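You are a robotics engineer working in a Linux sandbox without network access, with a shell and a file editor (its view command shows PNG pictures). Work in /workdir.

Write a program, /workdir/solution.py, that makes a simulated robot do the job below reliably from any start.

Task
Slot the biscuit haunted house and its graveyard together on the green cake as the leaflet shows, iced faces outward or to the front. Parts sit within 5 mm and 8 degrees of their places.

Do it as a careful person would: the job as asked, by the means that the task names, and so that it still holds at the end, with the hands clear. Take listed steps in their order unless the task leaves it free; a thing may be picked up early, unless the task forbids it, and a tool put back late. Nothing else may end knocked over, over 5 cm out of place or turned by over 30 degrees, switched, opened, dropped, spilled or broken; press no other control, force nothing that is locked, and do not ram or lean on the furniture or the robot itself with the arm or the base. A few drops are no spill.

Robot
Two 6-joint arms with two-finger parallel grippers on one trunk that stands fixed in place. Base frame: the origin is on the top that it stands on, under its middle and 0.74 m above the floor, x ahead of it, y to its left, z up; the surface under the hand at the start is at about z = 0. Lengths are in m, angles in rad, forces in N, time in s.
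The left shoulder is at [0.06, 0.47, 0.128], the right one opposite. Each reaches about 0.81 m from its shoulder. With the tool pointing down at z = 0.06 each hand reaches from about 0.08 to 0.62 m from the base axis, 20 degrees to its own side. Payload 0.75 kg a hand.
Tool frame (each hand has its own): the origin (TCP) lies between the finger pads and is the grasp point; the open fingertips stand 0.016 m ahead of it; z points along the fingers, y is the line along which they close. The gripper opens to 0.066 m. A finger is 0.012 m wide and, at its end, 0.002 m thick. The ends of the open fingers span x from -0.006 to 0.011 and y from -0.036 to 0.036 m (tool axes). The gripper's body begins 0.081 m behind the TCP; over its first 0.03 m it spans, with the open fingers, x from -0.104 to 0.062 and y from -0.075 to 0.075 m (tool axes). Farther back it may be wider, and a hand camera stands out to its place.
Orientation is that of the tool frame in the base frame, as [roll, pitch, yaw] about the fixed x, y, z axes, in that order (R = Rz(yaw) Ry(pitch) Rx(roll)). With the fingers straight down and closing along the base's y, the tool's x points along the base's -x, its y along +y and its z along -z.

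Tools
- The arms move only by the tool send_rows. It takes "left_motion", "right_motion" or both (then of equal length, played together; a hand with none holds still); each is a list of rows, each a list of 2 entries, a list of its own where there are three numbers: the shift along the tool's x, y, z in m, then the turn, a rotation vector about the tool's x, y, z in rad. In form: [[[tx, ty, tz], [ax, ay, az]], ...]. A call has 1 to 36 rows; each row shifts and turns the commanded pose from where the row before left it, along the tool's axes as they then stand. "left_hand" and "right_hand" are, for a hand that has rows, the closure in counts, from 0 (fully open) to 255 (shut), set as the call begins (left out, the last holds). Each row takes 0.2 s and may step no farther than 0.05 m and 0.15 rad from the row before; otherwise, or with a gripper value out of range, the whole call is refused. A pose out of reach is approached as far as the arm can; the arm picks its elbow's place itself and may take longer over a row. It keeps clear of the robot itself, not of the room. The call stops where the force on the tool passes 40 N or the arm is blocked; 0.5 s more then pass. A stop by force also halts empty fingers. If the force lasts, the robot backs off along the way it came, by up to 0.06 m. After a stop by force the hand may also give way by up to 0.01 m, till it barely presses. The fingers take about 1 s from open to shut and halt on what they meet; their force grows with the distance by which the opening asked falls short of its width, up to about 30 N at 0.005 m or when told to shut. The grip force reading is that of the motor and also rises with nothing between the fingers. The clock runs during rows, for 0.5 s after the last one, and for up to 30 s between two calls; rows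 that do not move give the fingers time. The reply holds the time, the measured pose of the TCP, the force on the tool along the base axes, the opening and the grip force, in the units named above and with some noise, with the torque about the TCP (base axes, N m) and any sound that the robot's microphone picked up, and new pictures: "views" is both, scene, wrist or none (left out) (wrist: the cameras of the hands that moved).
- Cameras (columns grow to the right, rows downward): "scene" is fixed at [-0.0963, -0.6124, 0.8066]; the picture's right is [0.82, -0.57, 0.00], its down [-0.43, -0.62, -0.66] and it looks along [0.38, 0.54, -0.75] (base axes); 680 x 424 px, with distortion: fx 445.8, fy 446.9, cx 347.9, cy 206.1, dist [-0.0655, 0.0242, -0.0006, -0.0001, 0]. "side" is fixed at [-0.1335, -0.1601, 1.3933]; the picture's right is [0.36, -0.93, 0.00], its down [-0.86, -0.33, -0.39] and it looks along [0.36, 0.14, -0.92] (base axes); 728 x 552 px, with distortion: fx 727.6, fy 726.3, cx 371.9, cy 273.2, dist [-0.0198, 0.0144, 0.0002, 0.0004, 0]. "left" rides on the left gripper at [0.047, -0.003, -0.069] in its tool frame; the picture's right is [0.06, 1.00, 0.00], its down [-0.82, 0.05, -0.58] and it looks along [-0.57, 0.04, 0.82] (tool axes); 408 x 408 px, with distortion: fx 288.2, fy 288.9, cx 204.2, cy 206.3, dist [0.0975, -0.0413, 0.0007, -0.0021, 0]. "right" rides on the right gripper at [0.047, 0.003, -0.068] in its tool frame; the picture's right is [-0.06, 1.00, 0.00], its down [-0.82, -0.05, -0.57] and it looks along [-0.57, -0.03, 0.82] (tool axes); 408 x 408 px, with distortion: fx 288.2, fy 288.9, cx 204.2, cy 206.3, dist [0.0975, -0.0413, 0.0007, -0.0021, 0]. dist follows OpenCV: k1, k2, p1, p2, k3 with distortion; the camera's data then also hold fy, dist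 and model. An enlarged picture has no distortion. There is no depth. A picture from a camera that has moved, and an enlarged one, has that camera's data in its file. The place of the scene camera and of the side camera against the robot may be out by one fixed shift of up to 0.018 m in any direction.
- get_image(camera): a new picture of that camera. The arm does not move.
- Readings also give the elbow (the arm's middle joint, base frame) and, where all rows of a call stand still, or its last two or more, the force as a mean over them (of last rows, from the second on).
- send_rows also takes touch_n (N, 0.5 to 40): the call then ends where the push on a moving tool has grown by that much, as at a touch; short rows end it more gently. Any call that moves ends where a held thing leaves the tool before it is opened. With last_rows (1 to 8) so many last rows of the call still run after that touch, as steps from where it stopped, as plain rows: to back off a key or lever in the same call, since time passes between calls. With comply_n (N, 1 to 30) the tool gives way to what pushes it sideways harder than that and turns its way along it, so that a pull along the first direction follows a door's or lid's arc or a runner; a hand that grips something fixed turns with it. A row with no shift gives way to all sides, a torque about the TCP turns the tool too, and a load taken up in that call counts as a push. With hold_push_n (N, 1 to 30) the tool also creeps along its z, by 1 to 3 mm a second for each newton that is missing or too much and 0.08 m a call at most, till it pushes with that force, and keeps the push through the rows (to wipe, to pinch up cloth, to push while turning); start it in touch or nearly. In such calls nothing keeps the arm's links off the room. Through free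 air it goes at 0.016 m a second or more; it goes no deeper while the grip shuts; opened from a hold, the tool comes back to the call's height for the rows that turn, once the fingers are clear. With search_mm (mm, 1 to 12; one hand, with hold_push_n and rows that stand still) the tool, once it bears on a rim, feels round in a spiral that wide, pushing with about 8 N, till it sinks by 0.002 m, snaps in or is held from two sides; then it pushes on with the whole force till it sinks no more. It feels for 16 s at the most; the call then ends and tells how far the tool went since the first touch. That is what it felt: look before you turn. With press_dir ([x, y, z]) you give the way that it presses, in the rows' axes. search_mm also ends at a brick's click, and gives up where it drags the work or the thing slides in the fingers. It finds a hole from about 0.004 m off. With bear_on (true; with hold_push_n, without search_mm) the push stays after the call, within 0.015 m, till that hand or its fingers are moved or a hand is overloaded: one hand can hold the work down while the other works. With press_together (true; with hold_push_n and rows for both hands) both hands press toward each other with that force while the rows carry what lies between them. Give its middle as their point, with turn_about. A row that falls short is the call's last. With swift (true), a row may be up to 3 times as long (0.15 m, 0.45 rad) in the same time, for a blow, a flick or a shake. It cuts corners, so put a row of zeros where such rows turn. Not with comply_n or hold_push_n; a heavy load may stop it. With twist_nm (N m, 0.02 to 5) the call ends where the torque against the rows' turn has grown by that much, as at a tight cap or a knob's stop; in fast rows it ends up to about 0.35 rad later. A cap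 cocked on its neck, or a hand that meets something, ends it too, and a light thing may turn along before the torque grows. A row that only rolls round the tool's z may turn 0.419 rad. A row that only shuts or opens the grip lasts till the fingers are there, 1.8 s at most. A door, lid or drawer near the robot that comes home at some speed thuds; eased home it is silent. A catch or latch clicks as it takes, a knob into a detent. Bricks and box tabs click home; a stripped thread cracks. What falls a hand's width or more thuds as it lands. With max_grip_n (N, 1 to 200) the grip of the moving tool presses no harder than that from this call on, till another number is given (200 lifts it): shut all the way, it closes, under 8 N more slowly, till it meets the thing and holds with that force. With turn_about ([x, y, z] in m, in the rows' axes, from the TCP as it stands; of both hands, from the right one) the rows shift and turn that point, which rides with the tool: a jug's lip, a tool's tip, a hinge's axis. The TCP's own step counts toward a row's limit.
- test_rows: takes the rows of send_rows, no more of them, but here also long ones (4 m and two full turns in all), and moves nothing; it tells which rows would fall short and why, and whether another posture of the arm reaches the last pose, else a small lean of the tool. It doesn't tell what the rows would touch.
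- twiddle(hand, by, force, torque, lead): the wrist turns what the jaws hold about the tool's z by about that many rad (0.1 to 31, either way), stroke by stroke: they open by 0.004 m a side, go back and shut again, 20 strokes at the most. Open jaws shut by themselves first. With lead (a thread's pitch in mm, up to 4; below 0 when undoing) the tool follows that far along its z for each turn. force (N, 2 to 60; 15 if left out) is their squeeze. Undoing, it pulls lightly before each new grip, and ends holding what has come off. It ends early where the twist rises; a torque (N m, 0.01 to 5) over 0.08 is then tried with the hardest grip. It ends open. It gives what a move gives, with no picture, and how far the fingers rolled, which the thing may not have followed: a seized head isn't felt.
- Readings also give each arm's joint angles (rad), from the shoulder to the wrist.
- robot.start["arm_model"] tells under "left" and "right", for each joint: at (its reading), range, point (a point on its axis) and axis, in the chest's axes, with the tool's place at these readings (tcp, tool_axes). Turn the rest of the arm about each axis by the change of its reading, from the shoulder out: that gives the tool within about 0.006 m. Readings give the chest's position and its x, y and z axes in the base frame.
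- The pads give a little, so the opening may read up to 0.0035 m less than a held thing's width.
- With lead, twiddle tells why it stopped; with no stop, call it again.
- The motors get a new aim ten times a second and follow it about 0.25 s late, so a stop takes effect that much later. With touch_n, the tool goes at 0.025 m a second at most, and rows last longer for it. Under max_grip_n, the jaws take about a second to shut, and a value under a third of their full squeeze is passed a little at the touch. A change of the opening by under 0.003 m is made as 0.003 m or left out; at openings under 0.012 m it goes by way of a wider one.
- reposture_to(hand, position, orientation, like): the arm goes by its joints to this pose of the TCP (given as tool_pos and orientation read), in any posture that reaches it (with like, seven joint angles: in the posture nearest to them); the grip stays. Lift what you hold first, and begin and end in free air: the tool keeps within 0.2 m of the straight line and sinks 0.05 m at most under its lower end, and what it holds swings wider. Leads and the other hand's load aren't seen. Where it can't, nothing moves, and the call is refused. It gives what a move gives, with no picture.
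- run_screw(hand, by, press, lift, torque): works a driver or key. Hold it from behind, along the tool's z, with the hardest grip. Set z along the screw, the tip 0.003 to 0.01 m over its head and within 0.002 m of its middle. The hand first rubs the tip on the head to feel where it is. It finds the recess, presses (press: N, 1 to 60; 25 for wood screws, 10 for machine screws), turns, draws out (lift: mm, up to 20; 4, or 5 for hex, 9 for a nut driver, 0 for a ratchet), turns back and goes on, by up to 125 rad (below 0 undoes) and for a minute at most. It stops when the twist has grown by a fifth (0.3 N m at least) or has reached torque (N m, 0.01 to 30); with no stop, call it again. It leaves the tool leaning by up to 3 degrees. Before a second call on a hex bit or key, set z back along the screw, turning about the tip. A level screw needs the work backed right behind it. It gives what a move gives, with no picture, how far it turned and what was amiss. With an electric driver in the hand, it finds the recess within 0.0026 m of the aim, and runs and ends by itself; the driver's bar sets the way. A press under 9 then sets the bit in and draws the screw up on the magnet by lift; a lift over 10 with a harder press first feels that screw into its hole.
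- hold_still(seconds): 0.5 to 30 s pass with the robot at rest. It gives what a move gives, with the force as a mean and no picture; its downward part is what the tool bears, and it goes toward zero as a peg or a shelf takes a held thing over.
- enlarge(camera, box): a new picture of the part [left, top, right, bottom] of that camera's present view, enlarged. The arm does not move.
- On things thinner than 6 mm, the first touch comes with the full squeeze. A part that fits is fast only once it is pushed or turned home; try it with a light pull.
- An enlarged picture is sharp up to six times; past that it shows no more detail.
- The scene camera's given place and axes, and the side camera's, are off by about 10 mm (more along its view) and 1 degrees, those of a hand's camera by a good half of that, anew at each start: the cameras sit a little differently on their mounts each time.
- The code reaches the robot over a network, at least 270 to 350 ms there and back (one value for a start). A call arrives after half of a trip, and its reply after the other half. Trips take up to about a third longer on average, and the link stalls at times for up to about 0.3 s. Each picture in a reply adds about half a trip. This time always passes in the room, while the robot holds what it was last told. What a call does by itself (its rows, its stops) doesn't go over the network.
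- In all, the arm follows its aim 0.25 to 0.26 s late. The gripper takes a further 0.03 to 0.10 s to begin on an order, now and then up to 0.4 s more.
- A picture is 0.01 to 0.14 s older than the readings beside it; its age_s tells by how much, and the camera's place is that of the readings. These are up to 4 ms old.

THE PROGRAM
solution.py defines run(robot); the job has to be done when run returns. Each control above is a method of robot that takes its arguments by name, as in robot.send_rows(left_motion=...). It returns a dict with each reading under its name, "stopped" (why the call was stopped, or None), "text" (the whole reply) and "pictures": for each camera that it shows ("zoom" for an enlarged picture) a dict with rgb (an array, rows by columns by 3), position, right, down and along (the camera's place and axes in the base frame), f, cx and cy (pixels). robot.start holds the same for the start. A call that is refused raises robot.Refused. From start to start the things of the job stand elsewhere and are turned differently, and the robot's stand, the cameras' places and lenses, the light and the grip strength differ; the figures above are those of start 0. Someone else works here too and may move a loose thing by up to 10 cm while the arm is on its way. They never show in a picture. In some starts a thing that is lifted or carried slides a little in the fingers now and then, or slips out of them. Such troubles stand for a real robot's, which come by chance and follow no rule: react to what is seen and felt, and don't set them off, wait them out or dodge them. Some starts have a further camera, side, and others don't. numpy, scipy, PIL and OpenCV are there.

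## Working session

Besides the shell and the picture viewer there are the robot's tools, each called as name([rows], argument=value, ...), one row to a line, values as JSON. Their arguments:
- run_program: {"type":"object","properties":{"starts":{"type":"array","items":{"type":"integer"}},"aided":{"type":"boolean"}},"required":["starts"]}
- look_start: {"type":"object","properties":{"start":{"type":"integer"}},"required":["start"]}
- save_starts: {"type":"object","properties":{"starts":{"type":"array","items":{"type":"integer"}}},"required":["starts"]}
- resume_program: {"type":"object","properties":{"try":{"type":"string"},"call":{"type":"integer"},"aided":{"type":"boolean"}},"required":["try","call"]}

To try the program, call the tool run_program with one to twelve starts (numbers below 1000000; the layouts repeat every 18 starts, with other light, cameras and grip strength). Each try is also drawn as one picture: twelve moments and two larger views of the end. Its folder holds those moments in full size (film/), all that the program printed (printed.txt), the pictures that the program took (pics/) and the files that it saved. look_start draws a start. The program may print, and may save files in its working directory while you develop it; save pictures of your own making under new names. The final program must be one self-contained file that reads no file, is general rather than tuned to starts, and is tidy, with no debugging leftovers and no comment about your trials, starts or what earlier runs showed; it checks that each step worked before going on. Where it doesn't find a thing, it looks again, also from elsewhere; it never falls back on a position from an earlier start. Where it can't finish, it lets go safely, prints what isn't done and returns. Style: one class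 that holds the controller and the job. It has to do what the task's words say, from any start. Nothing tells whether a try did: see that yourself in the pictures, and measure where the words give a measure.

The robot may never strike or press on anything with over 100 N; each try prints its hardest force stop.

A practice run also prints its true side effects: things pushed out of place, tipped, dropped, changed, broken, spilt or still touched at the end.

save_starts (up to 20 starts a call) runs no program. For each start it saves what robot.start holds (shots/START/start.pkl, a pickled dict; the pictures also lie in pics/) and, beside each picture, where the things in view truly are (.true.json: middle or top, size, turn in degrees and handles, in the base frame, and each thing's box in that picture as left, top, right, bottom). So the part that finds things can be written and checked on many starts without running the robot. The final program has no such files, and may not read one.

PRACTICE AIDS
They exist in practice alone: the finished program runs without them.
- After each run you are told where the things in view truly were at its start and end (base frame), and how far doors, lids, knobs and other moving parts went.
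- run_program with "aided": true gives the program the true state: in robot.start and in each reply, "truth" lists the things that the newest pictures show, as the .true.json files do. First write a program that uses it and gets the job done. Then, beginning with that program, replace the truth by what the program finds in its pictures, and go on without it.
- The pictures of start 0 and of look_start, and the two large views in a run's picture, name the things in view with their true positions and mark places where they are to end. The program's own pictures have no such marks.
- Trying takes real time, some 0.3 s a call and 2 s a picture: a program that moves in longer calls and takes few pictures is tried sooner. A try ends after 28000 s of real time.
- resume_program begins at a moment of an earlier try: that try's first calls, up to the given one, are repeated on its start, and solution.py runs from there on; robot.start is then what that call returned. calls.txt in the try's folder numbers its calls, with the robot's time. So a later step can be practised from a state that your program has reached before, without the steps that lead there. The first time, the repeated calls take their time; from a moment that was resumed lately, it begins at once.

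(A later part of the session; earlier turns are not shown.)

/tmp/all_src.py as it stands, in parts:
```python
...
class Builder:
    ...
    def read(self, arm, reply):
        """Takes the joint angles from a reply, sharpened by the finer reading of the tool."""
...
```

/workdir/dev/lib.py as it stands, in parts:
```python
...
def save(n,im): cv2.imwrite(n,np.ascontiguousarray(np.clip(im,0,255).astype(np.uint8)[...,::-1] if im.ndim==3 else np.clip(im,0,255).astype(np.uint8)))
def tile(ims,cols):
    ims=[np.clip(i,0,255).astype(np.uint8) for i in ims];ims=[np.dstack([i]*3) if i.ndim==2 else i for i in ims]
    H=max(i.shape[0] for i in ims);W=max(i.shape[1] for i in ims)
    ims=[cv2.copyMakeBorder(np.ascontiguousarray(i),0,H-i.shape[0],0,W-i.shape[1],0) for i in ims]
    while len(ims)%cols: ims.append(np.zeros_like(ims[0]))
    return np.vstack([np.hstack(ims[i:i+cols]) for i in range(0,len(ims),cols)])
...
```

```bash
cd /workdir/dev; cat > t54.py <<'E'
import glob,re,os
for d in sorted(glob.glob('/workdir/runs/06*_start*')):
    if not os.path.exists(d+'/read.txt'): continue
    L=[l.split() for l in open(d+'/read.txt')]
    for i,l in enumerate(L[1:-3],1):
        if l[3]!='-' and 228<=int(l[3])<=240:
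            t,g=(4,5) if l[1]=='l' else (5,4)
            if float(L[i-1][g].split('/')[0])<8 and float(L[i-1][g].split('/')[1])>0.5:
                print(d[14:].ljust(16),l[0].rjust(4),l[1],l[3],'taker',*[x[t].ljust(8) for x in L[i-1:i+3]],'| giver',*[x[g].ljust(8) for x in L[i-1:i+3]])
E
python t54.py
```

```text
060_start129      424 l 230 taker 10.8/0.1 5.9/1.0  5.9/1.7  5.9/1.4  | giver 6.5/3.9  5.9/2.5  5.9/2.1  5.9/2.7 
060_start129      435 l 232 taker 10.3/0.0 5.7/2.6  5.7/3.2  5.9/3.0  | giver 6.2/3.0  5.7/1.9  5.7/1.9  13.8/0.0
060_start129      506 l 231 taker 10.5/0.1 5.7/2.4  5.7/1.5  14.9/0.0 | giver 5.9/3.0  5.7/2.2  5.7/2.5  5.9/2.9 
060_start129      544 l 229 taker 11.1/0.2 6.5/0.8  6.2/0.1  14.3/0.1 | giver 5.9/3.1  5.9/3.1  5.9/2.9  5.9/2.9 
060_start129      550 l 232 taker 10.3/0.0 5.7/2.4  5.7/2.2  5.9/2.9  | giver 5.9/3.2  5.7/2.3  5.7/2.6  13.8/0.1
060_start146      580 l 231 taker 10.5/0.0 6.0/2.0  6.0/1.7  15.0/0.0 | giver 6.0/2.7  6.0/2.2  6.0/2.6  6.0/2.6 
060_start146      588 l 232 taker 10.3/0.2 5.5/3.8  5.5/3.7  5.7/4.6  | giver 6.0/2.7  5.7/2.1  5.7/1.7  13.8/0.0
060_start146     1227 r 231 taker 10.5/0.0 5.5/2.9  5.5/2.7  5.7/4.1  | giver 6.0/3.4  5.7/3.1  5.7/2.9  13.8/0.0
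060_start146     1256 l 231 taker 10.5/0.0 5.7/2.1  5.7/2.3  6.0/2.9  | giver 5.7/3.5  5.5/2.3  5.5/2.8  13.5/0.1
061_start135      652 r 231 taker 10.6/0.0 5.8/2.5  5.8/1.6  15.0/0.0 | giver 5.8/3.4  5.8/3.4  5.8/2.5  5.8/4.0 
061_start135      660 r 231 taker 10.6/0.0 5.8/2.4  5.8/2.8  5.8/3.1  | giver 5.8/3.5  5.4/3.2  5.4/2.8  13.4/0.0
061_start135      761 r 228 taker 11.2/0.0 6.4/0.3  6.4/0.3  14.4/0.1 | giver 5.8/2.8  5.8/2.8  5.8/2.9  5.8/2.8 
061_start135      767 r 232 taker 10.2/0.1 5.8/3.3  5.8/3.9  5.8/4.1  | giver 5.8/2.8  5.8/1.9  5.8/2.2  13.8/0.1
061_start135      852 r 231 taker 10.6/0.0 5.8/2.5  5.8/2.2  5.8/3.1  | giver 5.8/2.8  5.8/2.6  5.8/2.5  13.8/0.1
061_start135      945 r 231 taker 10.6/0.1 5.8/2.5  5.8/2.5  6.1/3.1  | giver 5.8/3.2  5.8/3.3  5.8/2.4  13.4/0.0
061_start135      974 l 231 taker 10.6/0.0 5.8/2.6  5.8/2.1  5.8/2.4  | giver 6.1/3.1  5.8/2.8  5.8/1.9  13.8/0.1
061_start135     1220 l 232 taker 10.2/0.1 5.4/3.0  5.4/2.4  5.8/3.3  | giver 5.8/4.2  5.4/2.9  5.4/3.5  13.4/0.1
061_start135     1341 l 232 taker 10.2/0.1 5.4/2.9  5.4/2.8  5.8/3.3  | giver 5.8/4.9  5.8/3.8  5.8/4.3  13.4/0.0
061_start135     1370 r 232 taker 10.2/0.1 5.8/3.1  5.8/3.0  5.8/4.2  | giver 5.8/4.0  5.4/3.1  5.4/2.3  13.4/0.1
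061_start135     1470 l 228 taker 11.2/0.0 6.1/0.1  6.1/0.1  14.1/0.0 | giver 5.8/3.6  5.8/4.2  5.8/4.0  5.8/3.6 
061_start135     1490 l 232 taker 10.2/0.0 5.8/2.9  5.8/2.3  5.8/3.5  | giver 5.8/3.8  5.8/3.4  5.8/2.5  13.4/0.1
061_start135     1524 r 231 taker 10.6/0.0 5.8/2.1  5.8/2.9  5.8/3.2  | giver 5.8/3.8  5.8/3.2  5.8/2.4  13.4/0.1
061_start136      685 r 231 taker 10.4/0.0 5.8/3.0  5.8/2.5  5.8/3.3  | giver 6.1/3.5  5.8/3.1  5.8/2.5  13.7/0.1
061_start136      817 r 233 taker 10.1/0.1 5.4/3.8  5.4/2.9  5.8/4.5  | giver 5.8/4.2  5.4/3.1  5.0/2.9  14.0/0.0
061_start136     1267 l 228 taker 11.2/0.1 6.5/1.4  6.5/0.8  14.4/0.1 | giver 6.8/2.5  6.5/1.5  6.5/1.5  6.8/1.8 
061_start136     1273 l 231 taker 10.4/0.1 5.8/3.6  5.8/3.5  5.8/3.6  | giver 6.8/1.8  6.1/0.0  6.1/0.2  14.0/0.0
061_start137      489 l 231 taker 10.4/0.0 5.8/1.8  5.8/1.9  14.9/0.1 | giver 6.0/2.9  5.8/2.7  5.8/2.5  6.0/3.0 
061_start137      502 l 231 taker 10.4/0.0 5.8/1.6  5.8/1.6  14.9/0.0 | giver 6.0/2.9  5.8/2.6  5.8/2.6  6.0/3.4 
061_start137      516 l 232 taker 10.3/0.0 5.7/2.6  5.7/2.7  5.9/3.4  | giver 6.0/2.8  5.7/2.4  5.7/2.3  13.8/0.1
061_start137     1260 l 231 taker 10.4/0.1 5.8/1.6  5.8/2.1  6.0/2.9  | giver 6.2/2.5  6.0/2.7  6.0/2.0  14.1/0.0
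061_start137     1286 r 231 taker 10.4/0.0 5.8/2.4  5.8/2.3  6.0/2.7  | giver 6.0/2.7  5.8/2.6  5.8/2.2  13.8/0.0
061_start138      449 l 232 taker 10.3/0.3 5.5/2.8  5.5/3.5  5.5/2.8  | giver 6.5/4.2  5.7/2.5  5.7/2.2  5.7/2.2 
061_start138      537 l 231 taker 10.5/0.1 6.0/1.6  6.0/2.3  6.0/2.1  | giver 6.0/2.1  6.0/1.6  6.0/2.1  14.0/0.0
061_start139      619 l 232 taker 10.2/0.1 5.3/2.4  5.3/2.9  5.6/3.4  | giver 5.6/4.7  5.3/3.6  5.3/4.0  14.3/0.1
061_start139     1213 r 232 taker 10.2/0.0 6.8/0.0  6.8/0.2  14.9/0.0 | giver 5.9/3.7  5.9/3.2  5.9/3.1  5.9/3.2 
061_start139     1223 r 231 taker 10.5/0.0 5.6/2.3  5.6/2.2  5.9/3.1  | giver 5.9/3.5  5.6/3.6  5.6/2.7  13.6/0.0
061_start139     1253 l 231 taker 10.5/0.1 5.6/2.2  5.6/2.0  5.9/2.8  | giver 5.9/3.5  5.6/2.5  5.6/3.0  13.6/0.1
061_start140      530 l 231 taker 10.5/0.0 5.4/2.6  5.4/2.5  5.7/3.6  | giver 5.7/4.0  5.4/4.0  5.4/4.1  14.4/0.2
061_start141      242 l 231 taker 10.5/0.1 5.9/2.4  5.9/1.7  14.9/0.0 | giver 5.9/3.9  5.9/2.6  5.9/3.4  5.9/3.7 
061_start141      250 l 231 taker 10.5/0.1 5.6/2.1  5.6/2.9  5.9/3.5  | giver 5.9/3.4  5.6/2.4  5.6/2.9  13.6/0.0
061_start141      680 l 231 taker 10.5/0.0 5.9/1.9  5.9/1.9  14.9/0.0 | giver 5.9/2.9  5.9/2.7  5.9/2.1  5.9/2.8 
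061_start141      688 l 232 taker 10.2/0.0 5.6/2.4  5.6/2.4  5.9/3.2  | giver 5.9/2.4  5.9/2.6  5.9/2.2  13.9/0.0
061_start141     1504 l 231 taker 10.5/0.1 5.9/2.1  5.9/1.7  5.9/2.3  | giver 5.9/3.0  5.9/2.8  5.9/2.7  13.9/0.1
061_start141     1539 r 231 taker 10.5/0.2 5.9/2.1  5.9/2.7  5.9/2.8  | giver 5.9/2.8  5.9/1.9  5.9/2.5  13.9/0.1
061_start142      467 l 231 taker 10.5/0.0 6.1/4.0  6.1/3.3  5.8/3.8  | giver 5.8/2.9  5.8/2.9  5.8/2.6  13.6/0.0
061_start143      660 r 232 taker 10.2/0.2 5.8/2.3  5.8/2.5  6.1/3.1  | giver 6.1/2.2  5.8/1.3  5.8/1.6  13.8/0.1
061_start143      803 r 228 taker 11.2/0.1 6.4/0.6  6.4/0.1  14.4/0.1 | giver 6.1/2.3  6.1/2.8  6.1/1.6  6.1/2.6 
061_start143      809 r 232 taker 10.2/0.1 5.8/2.4  5.8/2.3  6.1/2.5  | giver 6.1/2.5  5.8/2.0  5.8/2.4  13.8/0.1
061_start143     1173 r 231 taker 10.6/0.0 5.8/1.9  5.8/2.0  6.1/2.5  | giver 6.1/3.1  5.8/2.5  5.8/3.4  13.8/0.1
061_start143     1228 l 228 taker 11.2/0.1 6.4/0.6  6.4/0.8  14.4/0.1 | giver 6.1/2.6  6.1/2.3  6.1/2.3  6.1/2.5 
061_start143     1234 l 232 taker 10.2/0.0 5.8/2.7  5.8/2.2  6.1/2.9  | giver 6.1/2.7  5.8/1.5  5.8/2.1  13.8/0.0
061_start143     1331 r 230 taker 10.9/0.0 6.4/0.5  6.4/0.6  6.4/1.2  | giver 6.4/3.2  6.1/2.3  6.1/2.7  6.1/2.9 
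061_start143     1338 r 232 taker 10.2/0.1 5.8/2.5  5.8/2.1  5.8/2.9  | giver 6.1/2.7  5.8/1.6  5.8/2.2  13.8/0.1
061_start143     1365 l 232 taker 10.2/0.0 5.8/2.2  5.8/1.9  6.1/2.1  | giver 5.8/2.8  5.8/2.5  5.8/2.4  13.8/0.1
061_start143     1621 l 232 taker 10.2/0.0 5.8/2.3  5.8/2.6  5.8/2.8  | giver 6.1/2.4  5.8/1.6  5.8/2.0  13.8/0.0
061_start143     1681 r 228 taker 11.2/0.0 6.1/0.3  6.1/0.5  14.1/0.1 | giver 5.8/3.2  5.8/2.8  5.8/3.0  5.8/3.2 
061_start143     1696 r 231 taker 10.6/0.0 5.8/1.6  5.8/2.3  6.1/2.5  | giver 5.8/3.4  5.8/2.4  5.8/1.9  13.8/0.1
061_start143     1751 l 231 taker 10.6/0.1 5.8/2.1  5.8/1.7  6.1/2.8  | giver 6.1/2.6  6.1/2.4  6.1/2.7  14.1/0.0
061_start143     1786 r 232 taker 10.2/0.1 5.8/2.9  5.8/2.5  6.1/3.7  | giver 6.1/1.8  5.8/2.2  5.8/2.0  13.8/0.0
061_start143     1870 l 232 taker 10.2/0.0 5.8/2.4  5.8/3.0  5.8/2.7  | giver 6.1/3.0  5.8/2.5  5.8/2.3  13.8/0.1
061_start143     1899 r 232 taker 10.2/0.1 5.8/2.6  5.8/2.3  6.1/2.7  | giver 5.8/3.2  5.8/2.7  5.8/1.7  13.8/0.1
061_start143     1976 l 232 taker 10.2/0.0 5.8/2.4  5.8/2.1  6.1/2.6  | giver 6.1/3.5  5.8/2.8  5.8/2.7  13.8/0.0
061_start143     2031 r 232 taker 10.2/0.1 5.8/3.1  5.8/3.4  5.8/2.9  | giver 6.1/2.8  5.8/2.0  5.8/2.1  13.8/0.1
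061_start144      594 r 231 taker 10.4/0.1 5.6/3.1  5.6/3.1  5.9/3.3  | giver 5.9/3.5  5.6/2.0  5.6/2.5  13.7/0.1
061_start144      681 r 231 taker 10.4/0.1 5.6/3.5  5.6/3.1  5.9/3.4  | giver 5.9/2.5  5.6/1.9  5.6/2.7  13.7/0.1
061_start144      761 r 230 taker 10.7/0.0 5.9/1.4  5.9/1.4  14.8/0.1 | giver 5.9/3.4  5.6/2.5  5.6/2.9  5.9/3.3 
061_start144      772 r 231 taker 10.4/0.0 5.6/1.8  5.6/1.9  5.9/3.2  | giver 5.9/3.1  5.6/2.5  5.6/3.1  13.7/0.0
061_start145      497 l 231 taker 10.4/0.0 5.5/2.5  5.5/2.8  5.8/3.4  | giver 6.4/3.8  5.8/2.3  5.8/2.1  13.9/0.0
061_start145      568 l 230 taker 10.7/0.2 6.1/2.6  6.1/2.4  6.1/2.7  | giver 6.1/2.1  5.8/2.3  5.8/1.8  13.9/0.0
061_start148      537 l 232 taker 10.2/0.1 5.6/3.5  5.6/2.7  5.9/4.4  | giver 5.9/2.7  5.6/2.1  5.6/2.5  13.6/0.1
063_start0        670 r 233 taker 10.1/0.1 5.5/3.0  5.5/2.9  5.9/3.3  | giver 5.9/3.1  5.5/3.2  5.5/2.5  13.7/0.0
063_start0        754 r 231 taker 10.5/0.0 5.9/2.2  5.9/3.1  5.9/3.3  | giver 5.9/3.9  5.5/3.0  5.5/3.2  13.7/0.0
063_start0        877 r 231 taker 10.5/0.0 5.9/1.7  5.9/2.4  5.9/2.5  | giver 5.9/2.6  5.9/2.6  5.9/2.9  13.7/0.1
063_start1        423 l 232 taker 10.3/0.2 5.5/3.0  5.5/3.2  5.8/3.4  | giver 6.0/3.3  5.8/2.2  5.8/2.3  13.7/0.0
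063_start1        528 l 232 taker 10.3/0.1 5.5/3.1  5.5/3.1  5.8/3.7  | giver 6.0/3.5  5.5/1.8  5.5/2.5  13.7/0.0
063_start149      597 r 231 taker 10.5/0.1 5.8/2.0  5.8/1.2  15.0/0.1 | giver 6.1/2.4  6.1/1.8  6.1/1.8  6.1/2.4 
063_start149      605 r 231 taker 10.5/0.1 5.8/2.3  5.8/2.0  6.1/2.7  | giver 6.1/2.4  5.8/2.1  5.8/1.1  13.9/0.2
063_start149      679 r 231 taker 10.5/0.1 5.8/1.7  5.8/2.3  6.1/2.6  | giver 6.1/2.7  5.8/2.2  5.8/2.6  13.9/0.1
063_start149      769 r 231 taker 10.5/0.1 5.8/2.1  5.8/1.8  6.1/2.3  | giver 6.1/2.2  5.8/2.4  5.8/2.0  13.9/0.1
063_start149      906 r 231 taker 10.5/0.0 6.1/1.7  5.8/2.3  6.1/2.3  | giver 6.1/1.9  5.8/1.9  5.8/1.9  13.9/0.1
063_start150      479 l 231 taker 10.4/0.1 5.6/3.1  5.6/3.1  5.7/3.4  | giver 5.9/3.6  5.7/3.0  5.7/2.5  13.7/0.1
063_start150      658 r 231 taker 10.4/0.1 5.7/3.1  5.7/3.3  5.9/4.3  | giver 5.9/3.2  5.7/2.9  5.7/3.0  13.7/0.0
063_start151      490 l 232 taker 10.3/0.1 5.7/2.4  5.7/2.8  5.7/3.6  | giver 5.7/4.2  5.7/2.0  5.7/3.1  13.7/0.1
063_start151      605 r 232 taker 10.3/0.1 5.7/2.6  5.7/2.1  6.1/3.0  | giver 5.7/3.7  5.7/3.1  5.7/2.8  13.7/0.1
063_start151      681 r 232 taker 10.3/0.1 5.7/3.0  5.7/3.3  5.7/4.0  | giver 5.7/4.4  5.3/3.8  5.3/3.4  13.7/0.1
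063_start151      827 r 232 taker 10.3/0.1 5.7/2.6  5.7/2.7  5.7/3.6  | giver 5.7/3.8  5.3/2.5  5.3/3.0  13.7/0.1
063_start151      859 l 232 taker 10.3/0.0 5.3/3.3  5.3/3.0  5.7/4.3  | giver 5.7/3.4  5.3/2.4  5.3/2.8  14.4/0.1
063_start151      886 r 232 taker 10.3/0.0 5.7/3.0  5.7/3.3  5.7/3.5  | giver 5.7/3.8  5.3/3.1  5.3/2.9  14.4/0.1
063_start151     1263 l 232 taker 10.3/0.0 5.7/2.8  5.7/2.5  5.7/3.6  | giver 5.7/3.7  5.7/3.6  5.7/3.2  13.7/0.0
063_start152      491 l 231 taker 10.5/0.3 5.9/2.3  5.9/2.9  5.9/2.8  | giver 5.9/2.6  5.9/2.7  5.9/2.2  14.0/0.0
063_start159      193 l 231 taker 10.4/0.1 5.9/2.6  5.9/3.0  5.9/3.6  | giver 5.9/3.8  5.7/3.2  5.7/3.2  13.7/0.0
063_start159      519 l 232 taker 10.3/0.1 5.7/3.0  5.7/2.8  5.9/3.5  | giver 6.0/3.1  5.7/1.6  5.7/2.4  13.7/0.1
063_start160      444 l 232 taker 10.3/0.1 5.7/3.7  5.7/4.1  5.7/4.3  | giver 6.1/3.1  5.7/2.4  5.7/1.8  13.7/0.1
063_start160      994 r 231 taker 10.5/0.0 5.7/2.2  5.7/1.8  5.9/3.0  | giver 5.9/4.1  5.7/3.3  5.7/3.4  13.7/0.0
063_start160     1018 l 232 taker 10.3/0.1 5.7/3.5  5.7/4.0  5.7/4.0  | giver 5.9/2.6  5.7/1.8  5.7/2.1  13.7/0.0
063_start161      645 r 232 taker 10.2/0.1 5.8/2.6  5.8/2.8  5.8/3.8  | giver 5.8/4.0  5.8/3.5  5.8/3.1  13.4/0.0
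063_start161      711 r 232 taker 10.2/0.0 5.8/2.9  5.8/3.3  5.8/3.7  | giver 5.8/4.3  5.4/2.6  5.4/3.4  14.4/0.1
063_start161      813 r 231 taker 10.6/0.0 5.8/3.4  5.8/3.0  5.8/3.2  | giver 5.8/4.2  5.4/2.8  5.4/3.1  13.4/0.0
063_start161      845 l 231 taker 10.6/0.0 5.8/3.1  5.8/3.3  5.8/3.1  | giver 5.8/2.8  5.8/3.1  5.8/2.6  13.8/0.0
063_start161     1217 l 232 taker 10.2/0.1 5.4/3.4  5.4/3.3  5.8/4.3  | giver 5.8/3.6  5.8/3.2  5.8/3.2  13.4/0.0
063_start164      509 l 232 taker 10.2/0.1 5.8/3.0  5.8/3.0  5.8/3.4  | giver 5.8/2.9  5.8/2.1  5.8/2.4  13.8/0.1
063_start164     1135 l 231 taker 10.6/0.1 5.8/2.1  5.8/2.5  5.8/3.6  | giver 5.8/3.8  5.8/3.1  5.8/3.6  13.8/0.1
063_start164     1164 r 232 taker 10.2/0.0 5.8/3.2  5.8/3.6  5.8/4.0  | giver 5.8/3.0  5.8/2.6  5.8/2.8  13.8/0.1
063_start165      446 l 233 taker 10.1/0.1 5.6/3.6  5.6/3.7  5.6/3.7  | giver 5.9/3.3  5.6/2.6  5.6/2.6  13.6/0.0
063_start165      530 l 233 taker 10.1/0.1 5.3/4.1  5.3/3.8  5.6/4.6  | giver 5.6/4.3  5.3/3.2  5.3/3.5  14.3/0.0
063_start165     1003 r 233 taker 10.1/0.0 5.6/3.6  5.6/3.4  5.6/3.9  | giver 5.9/2.9  7.0/0.0  7.0/0.4  14.0/0.0
063_start165     1027 l 233 taker 10.1/0.1 5.3/3.4  5.3/3.4  5.6/4.4  | giver 5.6/4.2  5.3/2.9  5.3/3.5  14.3/0.1
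063_start166      467 l 232 taker 10.3/0.1 5.6/3.8  5.6/3.8  5.8/4.4  | giver 5.8/3.4  5.6/2.5  5.6/2.6  13.7/0.0
064_start108013   460 l 231 taker 10.4/0.4 5.6/2.2  5.6/1.9  14.8/0.0 | giver 5.6/3.9  5.6/3.8  5.6/3.3  5.6/3.2 
064_start108013   472 l 230 taker 10.8/0.1 6.0/1.9  6.0/1.8  14.8/0.0 | giver 5.6/3.2  5.6/3.4  5.6/3.4  5.6/3.3 
064_start108013   485 l 231 taker 10.4/0.4 5.6/1.2  5.6/2.3  6.0/3.0  | giver 5.6/3.5  5.6/3.3  5.6/4.0  13.6/0.1
064_start126014   541 l 233 taker 10.1/0.1 5.7/3.5  5.7/3.8  5.7/4.2  | giver 6.0/3.5  5.7/2.9  5.7/2.1  13.8/0.1
064_start126014  1028 r 231 taker 10.4/0.0 5.7/2.6  5.7/2.5  5.7/2.6  | giver 6.0/3.1  5.7/2.6  5.7/2.1  13.8/0.1
064_start126014  1054 l 231 taker 10.4/0.2 5.7/3.0  5.7/2.7  6.0/3.2  | giver 6.0/2.7  5.7/3.5  5.7/2.0  13.5/0.1
064_start144000   692 r 231 taker 10.5/0.1 5.7/2.3  5.7/2.5  5.9/2.7  | giver 6.2/2.8  5.9/2.5  5.9/2.0  13.8/0.1
064_start144000   768 r 232 taker 10.3/0.1 5.7/3.1  5.7/2.8  5.9/2.9  | giver 5.9/2.3  5.7/2.4  5.7/1.5  13.8/0.1
064_start144000   857 r 232 taker 10.3/0.1 5.7/2.6  5.7/2.7  5.9/3.0  | giver 5.9/2.8  5.7/2.2  5.7/2.3  13.8/0.0
064_start162001   401 l 231 taker 10.5/0.1 5.6/1.7  5.6/2.2  5.9/3.4  | giver 5.6/4.2  5.6/3.9  5.6/4.1  14.3/0.0
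064_start162001   477 l 231 taker 10.5/0.0 5.6/2.3  5.6/2.5  5.9/2.6  | giver 5.9/3.6  5.6/2.9  5.6/3.0  13.6/0.1
064_start180017   675 r 231 taker 10.4/0.1 5.6/2.6  5.6/3.5  5.9/3.3  | giver 6.2/3.4  5.9/2.4  5.9/2.2  13.7/0.1
064_start180017   756 r 231 taker 10.4/0.1 5.6/3.2  5.6/3.0  5.9/3.9  | giver 5.9/3.1  5.6/2.2  5.6/2.3  13.7/0.0
064_start18008    505 l 231 taker 10.4/0.0 5.7/2.1  5.7/2.6  6.0/2.9  | giver 5.7/3.4  5.7/3.5  5.7/3.3  13.8/0.1
064_start18008   1136 l 231 taker 10.4/0.0 5.7/1.9  5.7/2.6  6.0/3.0  | giver 5.7/3.9  5.7/2.9  5.7/2.6  13.8/0.0
064_start18008   1164 r 233 taker 10.1/0.2 5.7/3.3  5.7/2.7  5.7/3.8  | giver 6.0/3.5  5.7/1.9  5.5/1.7  13.5/0.0
064_start198003   402 l 231 taker 10.5/0.0 5.4/2.9  5.4/2.2  5.8/2.6  | giver 6.5/4.8  5.8/2.8  5.8/2.9  13.9/0.0
064_start198003   480 l 231 taker 10.5/0.0 5.8/1.8  5.8/2.5  5.8/3.3  | giver 5.8/4.2  5.4/3.7  5.4/3.7  13.6/0.0
064_start216002   526 l 232 taker 10.2/0.1 5.8/3.2  5.8/3.5  5.8/3.8  | giver 6.1/3.2  5.8/2.4  5.8/2.2  13.6/0.0
064_start36009    605 r 231 taker 10.6/0.2 5.9/1.7  5.9/1.9  5.9/2.6  | giver 6.3/3.1  5.9/2.6  5.9/2.4  13.9/0.0
064_start36009    678 r 231 taker 10.6/0.1 5.9/2.5  5.9/2.5  5.9/2.2  | giver 5.9/1.7  5.9/1.5  5.9/1.5  13.9/0.0
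064_start36009    763 r 231 taker 10.6/0.1 5.9/2.5  5.9/2.4  5.9/2.2  | giver 5.9/2.5  5.9/1.4  5.9/1.8  13.9/0.0
064_start36009    835 r 231 taker 10.6/0.1 5.9/2.1  5.9/1.7  5.9/2.2  | giver 5.9/3.7  5.6/2.6  5.6/2.6  13.9/0.1
064_start36009    862 l 231 taker 10.6/0.0 5.9/1.5  5.9/1.4  14.9/0.0 | giver 5.9/2.2  5.9/2.0  5.9/1.7  6.3/2.5 
064_start36009    874 l 231 taker 10.6/0.0 5.9/1.6  5.9/2.2  5.9/2.4  | giver 6.3/2.6  5.9/1.8  5.9/2.0  13.9/0.1
064_start36009   1139 l 231 taker 10.6/0.2 5.9/1.9  5.9/1.9  5.9/2.7  | giver 6.3/2.1  5.9/1.6  5.9/1.8  13.9/0.1
064_start36009   1270 l 231 taker 10.6/0.0 5.9/1.4  5.9/2.2  5.9/2.4  | giver 5.9/2.5  5.9/2.2  5.9/2.0  13.9/0.1
064_start36009   1300 r 232 taker 10.2/0.1 5.9/2.6  5.9/3.0  5.9/3.2  | giver 5.9/2.2  5.9/1.8  5.9/1.4  13.9/0.1
064_start54010    560 r 231 taker 10.4/0.1 5.7/2.0  5.5/2.3  5.9/2.6  | giver 5.7/4.5  5.3/3.9  5.3/3.4  14.4/0.0
064_start54010    708 r 232 taker 10.3/0.0 5.5/4.1  5.5/3.8  5.7/4.3  | giver 5.9/2.5  5.5/2.2  5.5/2.0  13.7/0.1
064_start54010    820 r 231 taker 10.4/0.1 5.7/2.0  5.7/2.1  5.9/2.8  | giver 5.5/3.3  5.3/2.8  5.3/3.3  14.4/0.0
064_start54010    852 l 231 taker 10.4/0.0 5.7/2.6  5.7/1.9  5.9/3.3  | giver 5.9/2.7  5.7/2.4  5.7/2.2  13.7/0.1
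064_start54010   1134 l 232 taker 10.3/0.0 6.7/0.0  21.7/0.0 21.7/0.1 | giver 5.7/4.6  6.3/0.2  6.3/0.1  6.3/0.0 
064_start72011    543 l 231 taker 10.5/0.1 5.7/2.8  5.7/2.8  5.9/2.9  | giver 5.9/3.4  5.7/2.1  5.7/3.1  13.7/0.0
064_start90012    446 l 231 taker 10.5/0.0 6.0/1.9  6.0/1.6  15.0/0.1 | giver 6.0/2.3  6.0/2.8  6.0/2.4  6.0/2.6 
064_start90012    454 l 231 taker 10.5/0.1 6.0/1.9  6.0/1.7  6.0/2.8  | giver 6.0/2.1  5.7/2.2  5.7/1.6  13.8/0.1
064_start90012    525 l 231 taker 10.5/0.0 6.0/2.0  6.0/1.4  15.0/0.0 | giver 6.0/2.5  6.0/2.0  6.0/2.4  6.0/2.8 
064_start90012    539 l 231 taker 10.5/0.1 5.7/2.6  5.7/2.2  6.0/2.8  | giver 6.0/2.6  5.7/1.9  6.0/1.8  13.8/0.0
064_start90012    667 r 232 taker 10.2/0.0 6.0/2.2  6.0/2.6  6.0/2.8  | giver 6.0/2.2  5.7/1.9  5.7/2.0  13.8/0.1
```

View /tmp/a.png

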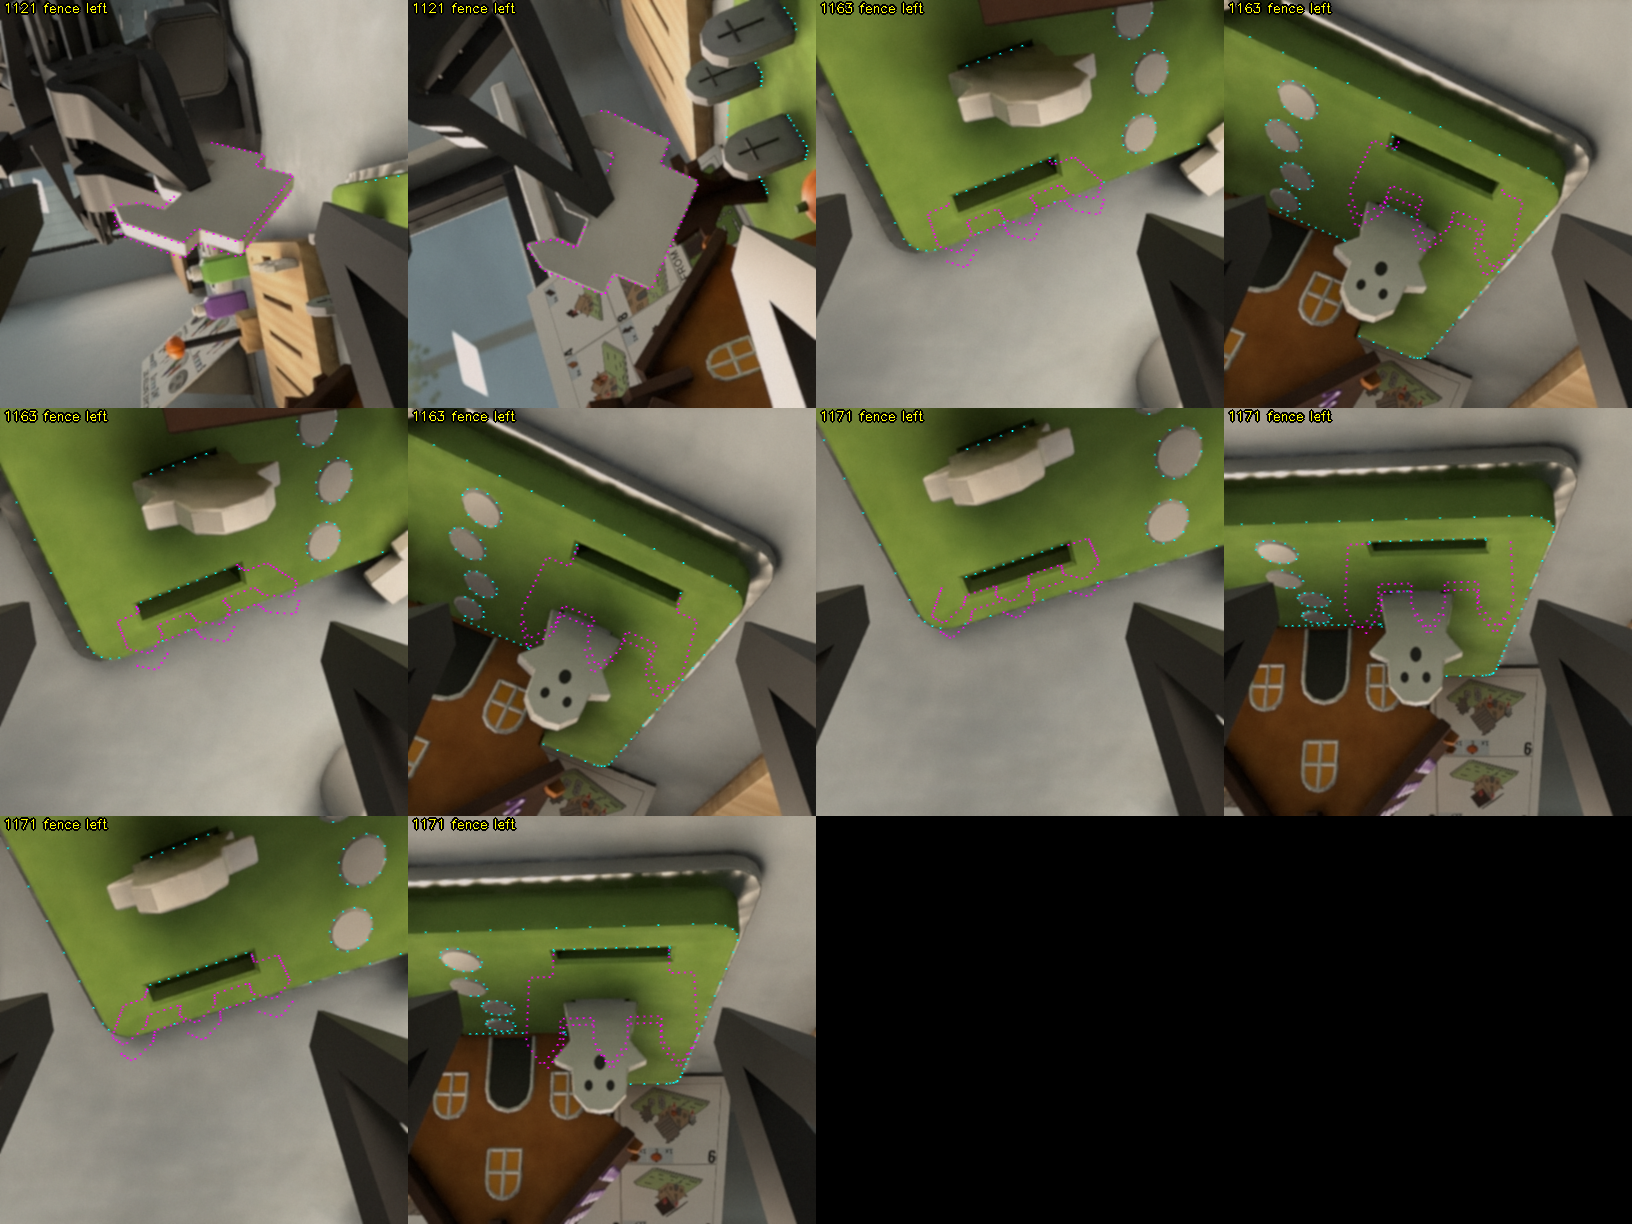

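```bash
cd /workdir/dev; cat > probe_head.py <<'E'
import numpy as np
def run(robot):
    S=[[[0,0,0],[0,0,0]]]
    def show(tag,r):
        print(tag.ljust(26),'t %.1f'%r['time'],*['%s %.1f/%.1f'%(x,r[x+'_finger_gap']*1e3,r[x+'_grasp_force']) for x in('left','right')],r.get('stopped'))
    def go(side,hand=None,lim=None,n=1):
        k={side+'_motion':S*n}
        if hand is not None: k[side+'_hand']=hand
        if lim is not None: k['max_grip_n']=lim
        r=robot.send_rows(**k); show(f'{side} {hand} lim {lim}',r); return r
    show('start',robot.start)
E
cat probe_head.py - > /workdir/solution.py <<'E'
    go('left',None,3);go('left',None,2);go('left',None,1,3);go('left',None,200)
    go('left',232,4)
    robot.get_image(camera='left')
    show('hold',robot.hold_still(seconds=2))
    robot.get_image(camera='left')
E
```

```text
(no output)
```

resume_program(try="064_start54010", call=1133)

```text
start 54010: the program ran to its end; ended at 2556 s after 8 calls; force stops 0; side effects: none; picture: runs/065_start54010/film.png
truly, at the start (base frame, m): gingerbread house front middle [0.43, 0.385, 0.078], turned -81.0 degrees; gingerbread side wall middle [0.272, 0.422, 0.047], turned -81.0 degrees; gingerbread side wall middle [0.291, 0.3, 0.047], turned -81.0 degrees; split tree biscuit middle [0.346, 0.432, 0.057], turned -81.0 degrees; pointed tree biscuit middle [0.365, 0.314, 0.055], turned -81.0 degrees; ghost biscuit middle [0.227, 0.259, 0.041], turned -81.0 degrees; gravestone biscuit middle [0.197, 0.445, 0.035], turned -81.0 degrees; gravestone biscuit middle [0.207, 0.384, 0.035], turned -81.0 degrees; gravestone biscuit middle [0.217, 0.322, 0.035], turned -81.0 degrees; plain gingerbread gable middle [0.474, -0.35, 0.078],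 turned -87.0 degrees; bat biscuit middle [0.309, -0.359, 0.041], turned -87.0 degrees; roof biscuit middle [0.364, -0.356, 0.053], turned -87.0 degrees; roof biscuit middle [0.419, -0.353, 0.053], turned -87.0 degrees; sugar pumpkin middle [0.097, -0.108, 0.023], turned -31.0 degrees; fence biscuit middle [0.249, -0.277, 0.032], turned -87.0 degrees; fence biscuit middle [0.255, -0.37, 0.032], turned -87.0 degrees
truly, at the end (base frame, m): gingerbread house front middle [0.28, 0.045, 0.078], turned -90.0 degrees; gingerbread side wall middle [0.33, 0.093, 0.047], turned 180.0 degrees; gingerbread side wall middle [0.33, -0.003, 0.047], turned 0.0 degrees; split tree biscuit middle [0.342, -0.1, 0.057], turned -90.0 degrees; pointed tree biscuit middle [0.342, -0.099, 0.071], turned -180.0 degrees; ghost biscuit middle [0.238, 0.1, 0.041], turned -91.0 degrees; gravestone biscuit middle [0.26, -0.062, 0.035], turned -90.0 degrees; gravestone biscuit middle [0.26, -0.122, 0.035], turned -89.0 degrees; gravestone biscuit middle [0.208, -0.095, 0.035], turned -90.0 degrees; plain gingerbread gable middle [0.38, 0.045, 0.078], turned -90.0 degrees; bat biscuit middle [0.33, 0.045, 0.161], turned 0.0 degrees; roof biscuit middle [0.33, 0.005, 0.116], turned 0.0 degrees; roof biscuit middle [0.329, 0.084, 0.116], turned 180.0 degrees; sugar pumpkin middle [0.236, -0.005, 0.029], turned -70.0 degrees; fence biscuit middle [0.25, -0.277, 0.032], turned -87.0 degrees; fence biscuit middle [0.168, -0.007, 0.019], turned -140.0 degrees
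start                      t 2545.9 left 10.3/0.0 right 5.7/4.2 None
left None lim 3            t 2546.9 left 10.3/0.1 right 5.7/4.5 None
left None lim 2            t 2548.0 left 10.3/0.1 right 5.7/4.1 None
left None lim 1            t 2549.4 left 10.3/0.0 right 5.7/4.3 None
left None lim 200          t 2550.5 left 10.3/0.1 right 5.7/4.6 None
left 232 lim 4             t 2552.3 left 6.1/0.2 right 6.3/0.1 None
hold                       t 2555.7 left 6.1/0.0 right 6.3/0.1 None
```

```bash
cd /workdir/dev; ls ../runs/065_start54010/pics; python - <<'E'
from lib import *
fs=sorted(glob.glob('/workdir/runs/065_start54010/pics/*.png'))[-3:]
print(fs)
save('/tmp/a.png',tile([cv2.imread(f)[...,::-1] for f in fs],3))
E
cat probe_head.py - > /workdir/solution.py <<'E'
    robot.get_image(camera='left'); robot.get_image(camera='right')
    go('right',None,200)
    go('left',232,4)
    robot.get_image(camera='left'); robot.get_image(camera='right')
    show('hold',robot.hold_still(seconds=1))
E
```

```text
1208_left.json
1208_left.png
1210_left.json
1210_left.png
['/workdir/runs/065_start54010/pics/1208_left.png', '/workdir/runs/065_start54010/pics/1210_left.png']
```

resume_program(try="064_start54010", call=1133)

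```text
start 54010: the program ran to its end; ended at 2553 s after 7 calls; force stops 0; side effects: hh fence1 is still touched; picture: runs/066_start54010/film.png
truly, at the start (base frame, m): gingerbread house front middle [0.43, 0.385, 0.078], turned -81.0 degrees; gingerbread side wall middle [0.272, 0.422, 0.047], turned -81.0 degrees; gingerbread side wall middle [0.291, 0.3, 0.047], turned -81.0 degrees; split tree biscuit middle [0.346, 0.432, 0.057], turned -81.0 degrees; pointed tree biscuit middle [0.365, 0.314, 0.055], turned -81.0 degrees; ghost biscuit middle [0.227, 0.259, 0.041], turned -81.0 degrees; gravestone biscuit middle [0.197, 0.445, 0.035], turned -81.0 degrees; gravestone biscuit middle [0.207, 0.384, 0.035], turned -81.0 degrees; gravestone biscuit middle [0.217, 0.322, 0.035], turned -81.0 degrees; plain gingerbread gable middle [0.474, -0.35, 0.078], turned -87.0 degrees; bat biscuit middle [0.309, -0.359, 0.041], turned -87.0 degrees; roof biscuit middle [0.364, -0.356, 0.053], turned -87.0 degrees; roof biscuit middle [0.419, -0.353, 0.053], turned -87.0 degrees; sugar pumpkin middle [0.097, -0.108, 0.023], turned -31.0 degrees; fence biscuit middle [0.249, -0.277, 0.032], turned -87.0 degrees; fence biscuit middle [0.255, -0.37, 0.032], turned -87.0 degrees
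truly, at the end (base frame, m): gingerbread house front middle [0.28, 0.045, 0.078], turned -90.0 degrees; gingerbread side wall middle [0.33, -0.003, 0.047], turned 0.0 degrees; split tree biscuit middle [0.342, -0.1, 0.057], turned -90.0 degrees; pointed tree biscuit middle [0.342, -0.099, 0.071], turned -180.0 degrees; ghost biscuit middle [0.238, 0.1, 0.041], turned -91.0 degrees; gravestone biscuit middle [0.26, -0.062, 0.035], turned -90.0 degrees; gravestone biscuit middle [0.26, -0.122, 0.035], turned -89.0 degrees; gravestone biscuit middle [0.208, -0.095, 0.035], turned -90.0 degrees; plain gingerbread gable middle [0.38, 0.045, 0.078], turned -90.0 degrees; bat biscuit middle [0.33, 0.045, 0.161], turned 0.0 degrees; roof biscuit middle [0.33, 0.005, 0.116], turned 0.0 degrees; roof biscuit middle [0.329, 0.084, 0.116], turned 180.0 degrees; sugar pumpkin middle [0.236, -0.005, 0.029], turned -70.0 degrees; fence biscuit middle [0.25, -0.277, 0.032], turned -87.0 degrees; fence biscuit middle [0.172, 0.0, 0.138], turned -125.0 degrees; cake base middle [0.29, 0.0, 0.011], turned -90.0 degrees
start                      t 2545.9 left 10.3/0.0 right 5.7/4.2 None
right None lim 200         t 2547.9 left 10.3/0.1 right 5.7/4.5 None
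left 232 lim 4             t 2549.5 left 6.7/0.1 right 5.5/4.2 None
hold                       t 2552.4 left 6.7/0.2 right 5.5/4.0 None
```

```bash
cd /workdir/dev; cat probe_head.py - > /workdir/solution.py <<'E'
    def cycle(r,lift,lim):
        if lift: go('right',None,200)
        r=go('left',int(round(255*(1-(r['left_finger_gap']-.0043)/.066))),lim)
        if r['right_grasp_force']<0.5: return None
        S2=dict(left_motion=S,max_grip_n=200)
        robot.send_rows(**S2); robot.send_rows(left_hand=199,**S2)
        return robot.send_rows(left_hand=215,**S2)
    r=robot.start
    for lift in [1]*6+[0]*8:
        print('run-up %.1f'%(r['left_finger_gap']*1e3),end=' ')
        r=cycle(r,lift,4)
        if r is None: break
E
```

```text
(no output)
```

resume_program(try="064_start54010", call=1133)

```text
start 54010: the program ran to its end; ended at 2618 s after 62 calls; force stops 0; side effects: hh fence1 is still touched; picture: runs/067_start54010/film.png
truly, at the start (base frame, m): gingerbread house front middle [0.43, 0.385, 0.078], turned -81.0 degrees; gingerbread side wall middle [0.272, 0.422, 0.047], turned -81.0 degrees; gingerbread side wall middle [0.291, 0.3, 0.047], turned -81.0 degrees; split tree biscuit middle [0.346, 0.432, 0.057], turned -81.0 degrees; pointed tree biscuit middle [0.365, 0.314, 0.055], turned -81.0 degrees; ghost biscuit middle [0.227, 0.259, 0.041], turned -81.0 degrees; gravestone biscuit middle [0.197, 0.445, 0.035], turned -81.0 degrees; gravestone biscuit middle [0.207, 0.384, 0.035], turned -81.0 degrees; gravestone biscuit middle [0.217, 0.322, 0.035], turned -81.0 degrees; plain gingerbread gable middle [0.474, -0.35, 0.078], turned -87.0 degrees; bat biscuit middle [0.309, -0.359, 0.041], turned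 -87.0 degrees; roof biscuit middle [0.364, -0.356, 0.053], turned -87.0 degrees; roof biscuit middle [0.419, -0.353, 0.053], turned -87.0 degrees; sugar pumpkin middle [0.097, -0.108, 0.023], turned -31.0 degrees; fence biscuit middle [0.249, -0.277, 0.032], turned -87.0 degrees; fence biscuit middle [0.255, -0.37, 0.032], turned -87.0 degrees
truly, at the end (base frame, m): gingerbread house front middle [0.28, 0.045, 0.078], turned -90.0 degrees; gingerbread side wall middle [0.33, -0.003, 0.047], turned 0.0 degrees; split tree biscuit middle [0.342, -0.1, 0.057], turned -90.0 degrees; pointed tree biscuit middle [0.342, -0.099, 0.071], turned -180.0 degrees; ghost biscuit middle [0.238, 0.1, 0.041], turned -91.0 degrees; gravestone biscuit middle [0.26, -0.062, 0.035], turned -90.0 degrees; gravestone biscuit middle [0.26, -0.122, 0.035], turned -89.0 degrees; gravestone biscuit middle [0.208, -0.095, 0.035], turned -90.0 degrees; plain gingerbread gable middle [0.38, 0.045, 0.078], turned -90.0 degrees; bat biscuit middle [0.33, 0.045, 0.161], turned 0.0 degrees; roof biscuit middle [0.33, 0.005, 0.116], turned 0.0 degrees; roof biscuit middle [0.329, 0.084, 0.116], turned 180.0 degrees; sugar pumpkin middle [0.236, -0.005, 0.029], turned -70.0 degrees; fence biscuit middle [0.25, -0.277, 0.032], turned -87.0 degrees; fence biscuit middle [0.172, -0.001, 0.138], turned -125.0 degrees; cake base middle [0.29, 0.0, 0.011], turned -90.0 degrees
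start                      t 2545.9 left 10.3/0.0 right 5.7/4.2 None
run-up 10.3 right None lim 200         t 2546.9 left 10.3/0.1 right 5.7/4.5 None
left 232 lim 4             t 2548.7 left 6.7/0.1 right 5.5/4.2 None
run-up 10.6 right None lim 200         t 2553.0 left 10.6/0.2 right 5.5/4.1 None
left 231 lim 4             t 2554.3 left 5.7/0.8 right 5.5/4.3 None
run-up 10.6 right None lim 200         t 2558.8 left 10.6/0.0 right 5.5/4.1 None
left 231 lim 4             t 2559.9 left 5.7/1.1 right 5.5/3.4 None
run-up 10.6 right None lim 200         t 2564.5 left 10.6/0.0 right 5.5/3.7 None
left 231 lim 4             t 2565.7 left 5.7/1.4 right 5.5/3.8 None
run-up 10.6 right None lim 200         t 2570.3 left 10.6/0.1 right 5.5/3.7 None
left 231 lim 4             t 2571.5 left 5.7/1.0 right 5.5/3.5 None
run-up 10.6 right None lim 200         t 2575.9 left 10.6/0.0 right 5.5/3.8 None
left 231 lim 4             t 2577.1 left 5.7/0.6 right 5.5/3.1 None
run-up 10.6 left 231 lim 4             t 2581.9 left 5.7/0.7 right 5.5/3.5 None
run-up 10.6 left 231 lim 4             t 2586.3 left 5.7/1.2 right 5.5/3.1 None
run-up 10.6 left 231 lim 4             t 2590.9 left 5.7/0.9 right 5.5/4.0 None
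run-up 10.6 left 231 lim 4             t 2595.7 left 5.7/1.0 right 5.5/3.8 None
run-up 10.6 left 231 lim 4             t 2600.0 left 5.7/1.0 right 5.5/3.3 None
run-up 10.6 left 231 lim 4             t 2604.8 left 5.7/0.7 right 5.5/4.2 None
run-up 10.6 left 231 lim 4             t 2609.5 left 5.9/0.9 right 5.5/3.5 None
run-up 10.6 left 231 lim 4             t 2613.9 left 5.7/1.0 right 5.5/3.4 None
```

```bash
cd /workdir/dev; cat probe_head.py - > /workdir/solution.py <<'E'
    show('hold',robot.hold_still(seconds=0.7))
    go('left',232,4)
    show('hold',robot.hold_still(seconds=0.5))
E
```

```text
(no output)
```

resume_program(try="064_start54010", call=1133)

```text
start 54010: the program ran to its end; ended at 2551 s after 3 calls; force stops 0; side effects: hh fence1 is still touched; picture: runs/068_start54010/film.png
truly, at the start (base frame, m): gingerbread house front middle [0.43, 0.385, 0.078], turned -81.0 degrees; gingerbread side wall middle [0.272, 0.422, 0.047], turned -81.0 degrees; gingerbread side wall middle [0.291, 0.3, 0.047], turned -81.0 degrees; split tree biscuit middle [0.346, 0.432, 0.057], turned -81.0 degrees; pointed tree biscuit middle [0.365, 0.314, 0.055], turned -81.0 degrees; ghost biscuit middle [0.227, 0.259, 0.041], turned -81.0 degrees; gravestone biscuit middle [0.197, 0.445, 0.035], turned -81.0 degrees; gravestone biscuit middle [0.207, 0.384, 0.035], turned -81.0 degrees; gravestone biscuit middle [0.217, 0.322, 0.035], turned -81.0 degrees; plain gingerbread gable middle [0.474, -0.35, 0.078], turned -87.0 degrees; bat biscuit middle [0.309, -0.359, 0.041], turned -87.0 degrees; roof biscuit middle [0.364, -0.356, 0.053], turned -87.0 degrees; roof biscuit middle [0.419, -0.353, 0.053], turned -87.0 degrees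; sugar pumpkin middle [0.097, -0.108, 0.023], turned -31.0 degrees; fence biscuit middle [0.249, -0.277, 0.032], turned -87.0 degrees; fence biscuit middle [0.255, -0.37, 0.032], turned -87.0 degrees
truly, at the end (base frame, m): gingerbread house front middle [0.28, 0.045, 0.078], turned -90.0 degrees; gingerbread side wall middle [0.33, -0.003, 0.047], turned 0.0 degrees; split tree biscuit middle [0.342, -0.1, 0.057], turned -90.0 degrees; pointed tree biscuit middle [0.342, -0.099, 0.071], turned -180.0 degrees; ghost biscuit middle [0.238, 0.1, 0.041], turned -91.0 degrees; gravestone biscuit middle [0.26, -0.062, 0.035], turned -90.0 degrees; gravestone biscuit middle [0.26, -0.122, 0.035], turned -89.0 degrees; gravestone biscuit middle [0.208, -0.095, 0.035], turned -90.0 degrees; plain gingerbread gable middle [0.38, 0.045, 0.078], turned -90.0 degrees; bat biscuit middle [0.33, 0.045, 0.161], turned 0.0 degrees; roof biscuit middle [0.33, 0.005, 0.116], turned 0.0 degrees; roof biscuit middle [0.329, 0.084, 0.116], turned 180.0 degrees; sugar pumpkin middle [0.236, -0.005, 0.029], turned -70.0 degrees; fence biscuit middle [0.25, -0.277, 0.032], turned -87.0 degrees; fence biscuit middle [0.172, 0.0, 0.138], turned -125.0 degrees; cake base middle [0.29, 0.0, 0.011], turned -90.0 degrees
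start                      t 2545.9 left 10.3/0.0 right 5.7/4.2 None
hold                       t 2547.4 left 10.3/0.1 right 5.7/4.5 None
left 232 lim 4             t 2549.0 left 6.7/0.1 right 5.5/4.2 None
hold                       t 2550.3 left 6.7/0.2 right 5.5/4.0 None
```

```bash
cd /workdir/dev; cat probe_head.py - > /workdir/solution.py <<'E'
    go('left',232,6)
    show('hold',robot.hold_still(seconds=0.5))
E
```

```text
(no output)
```

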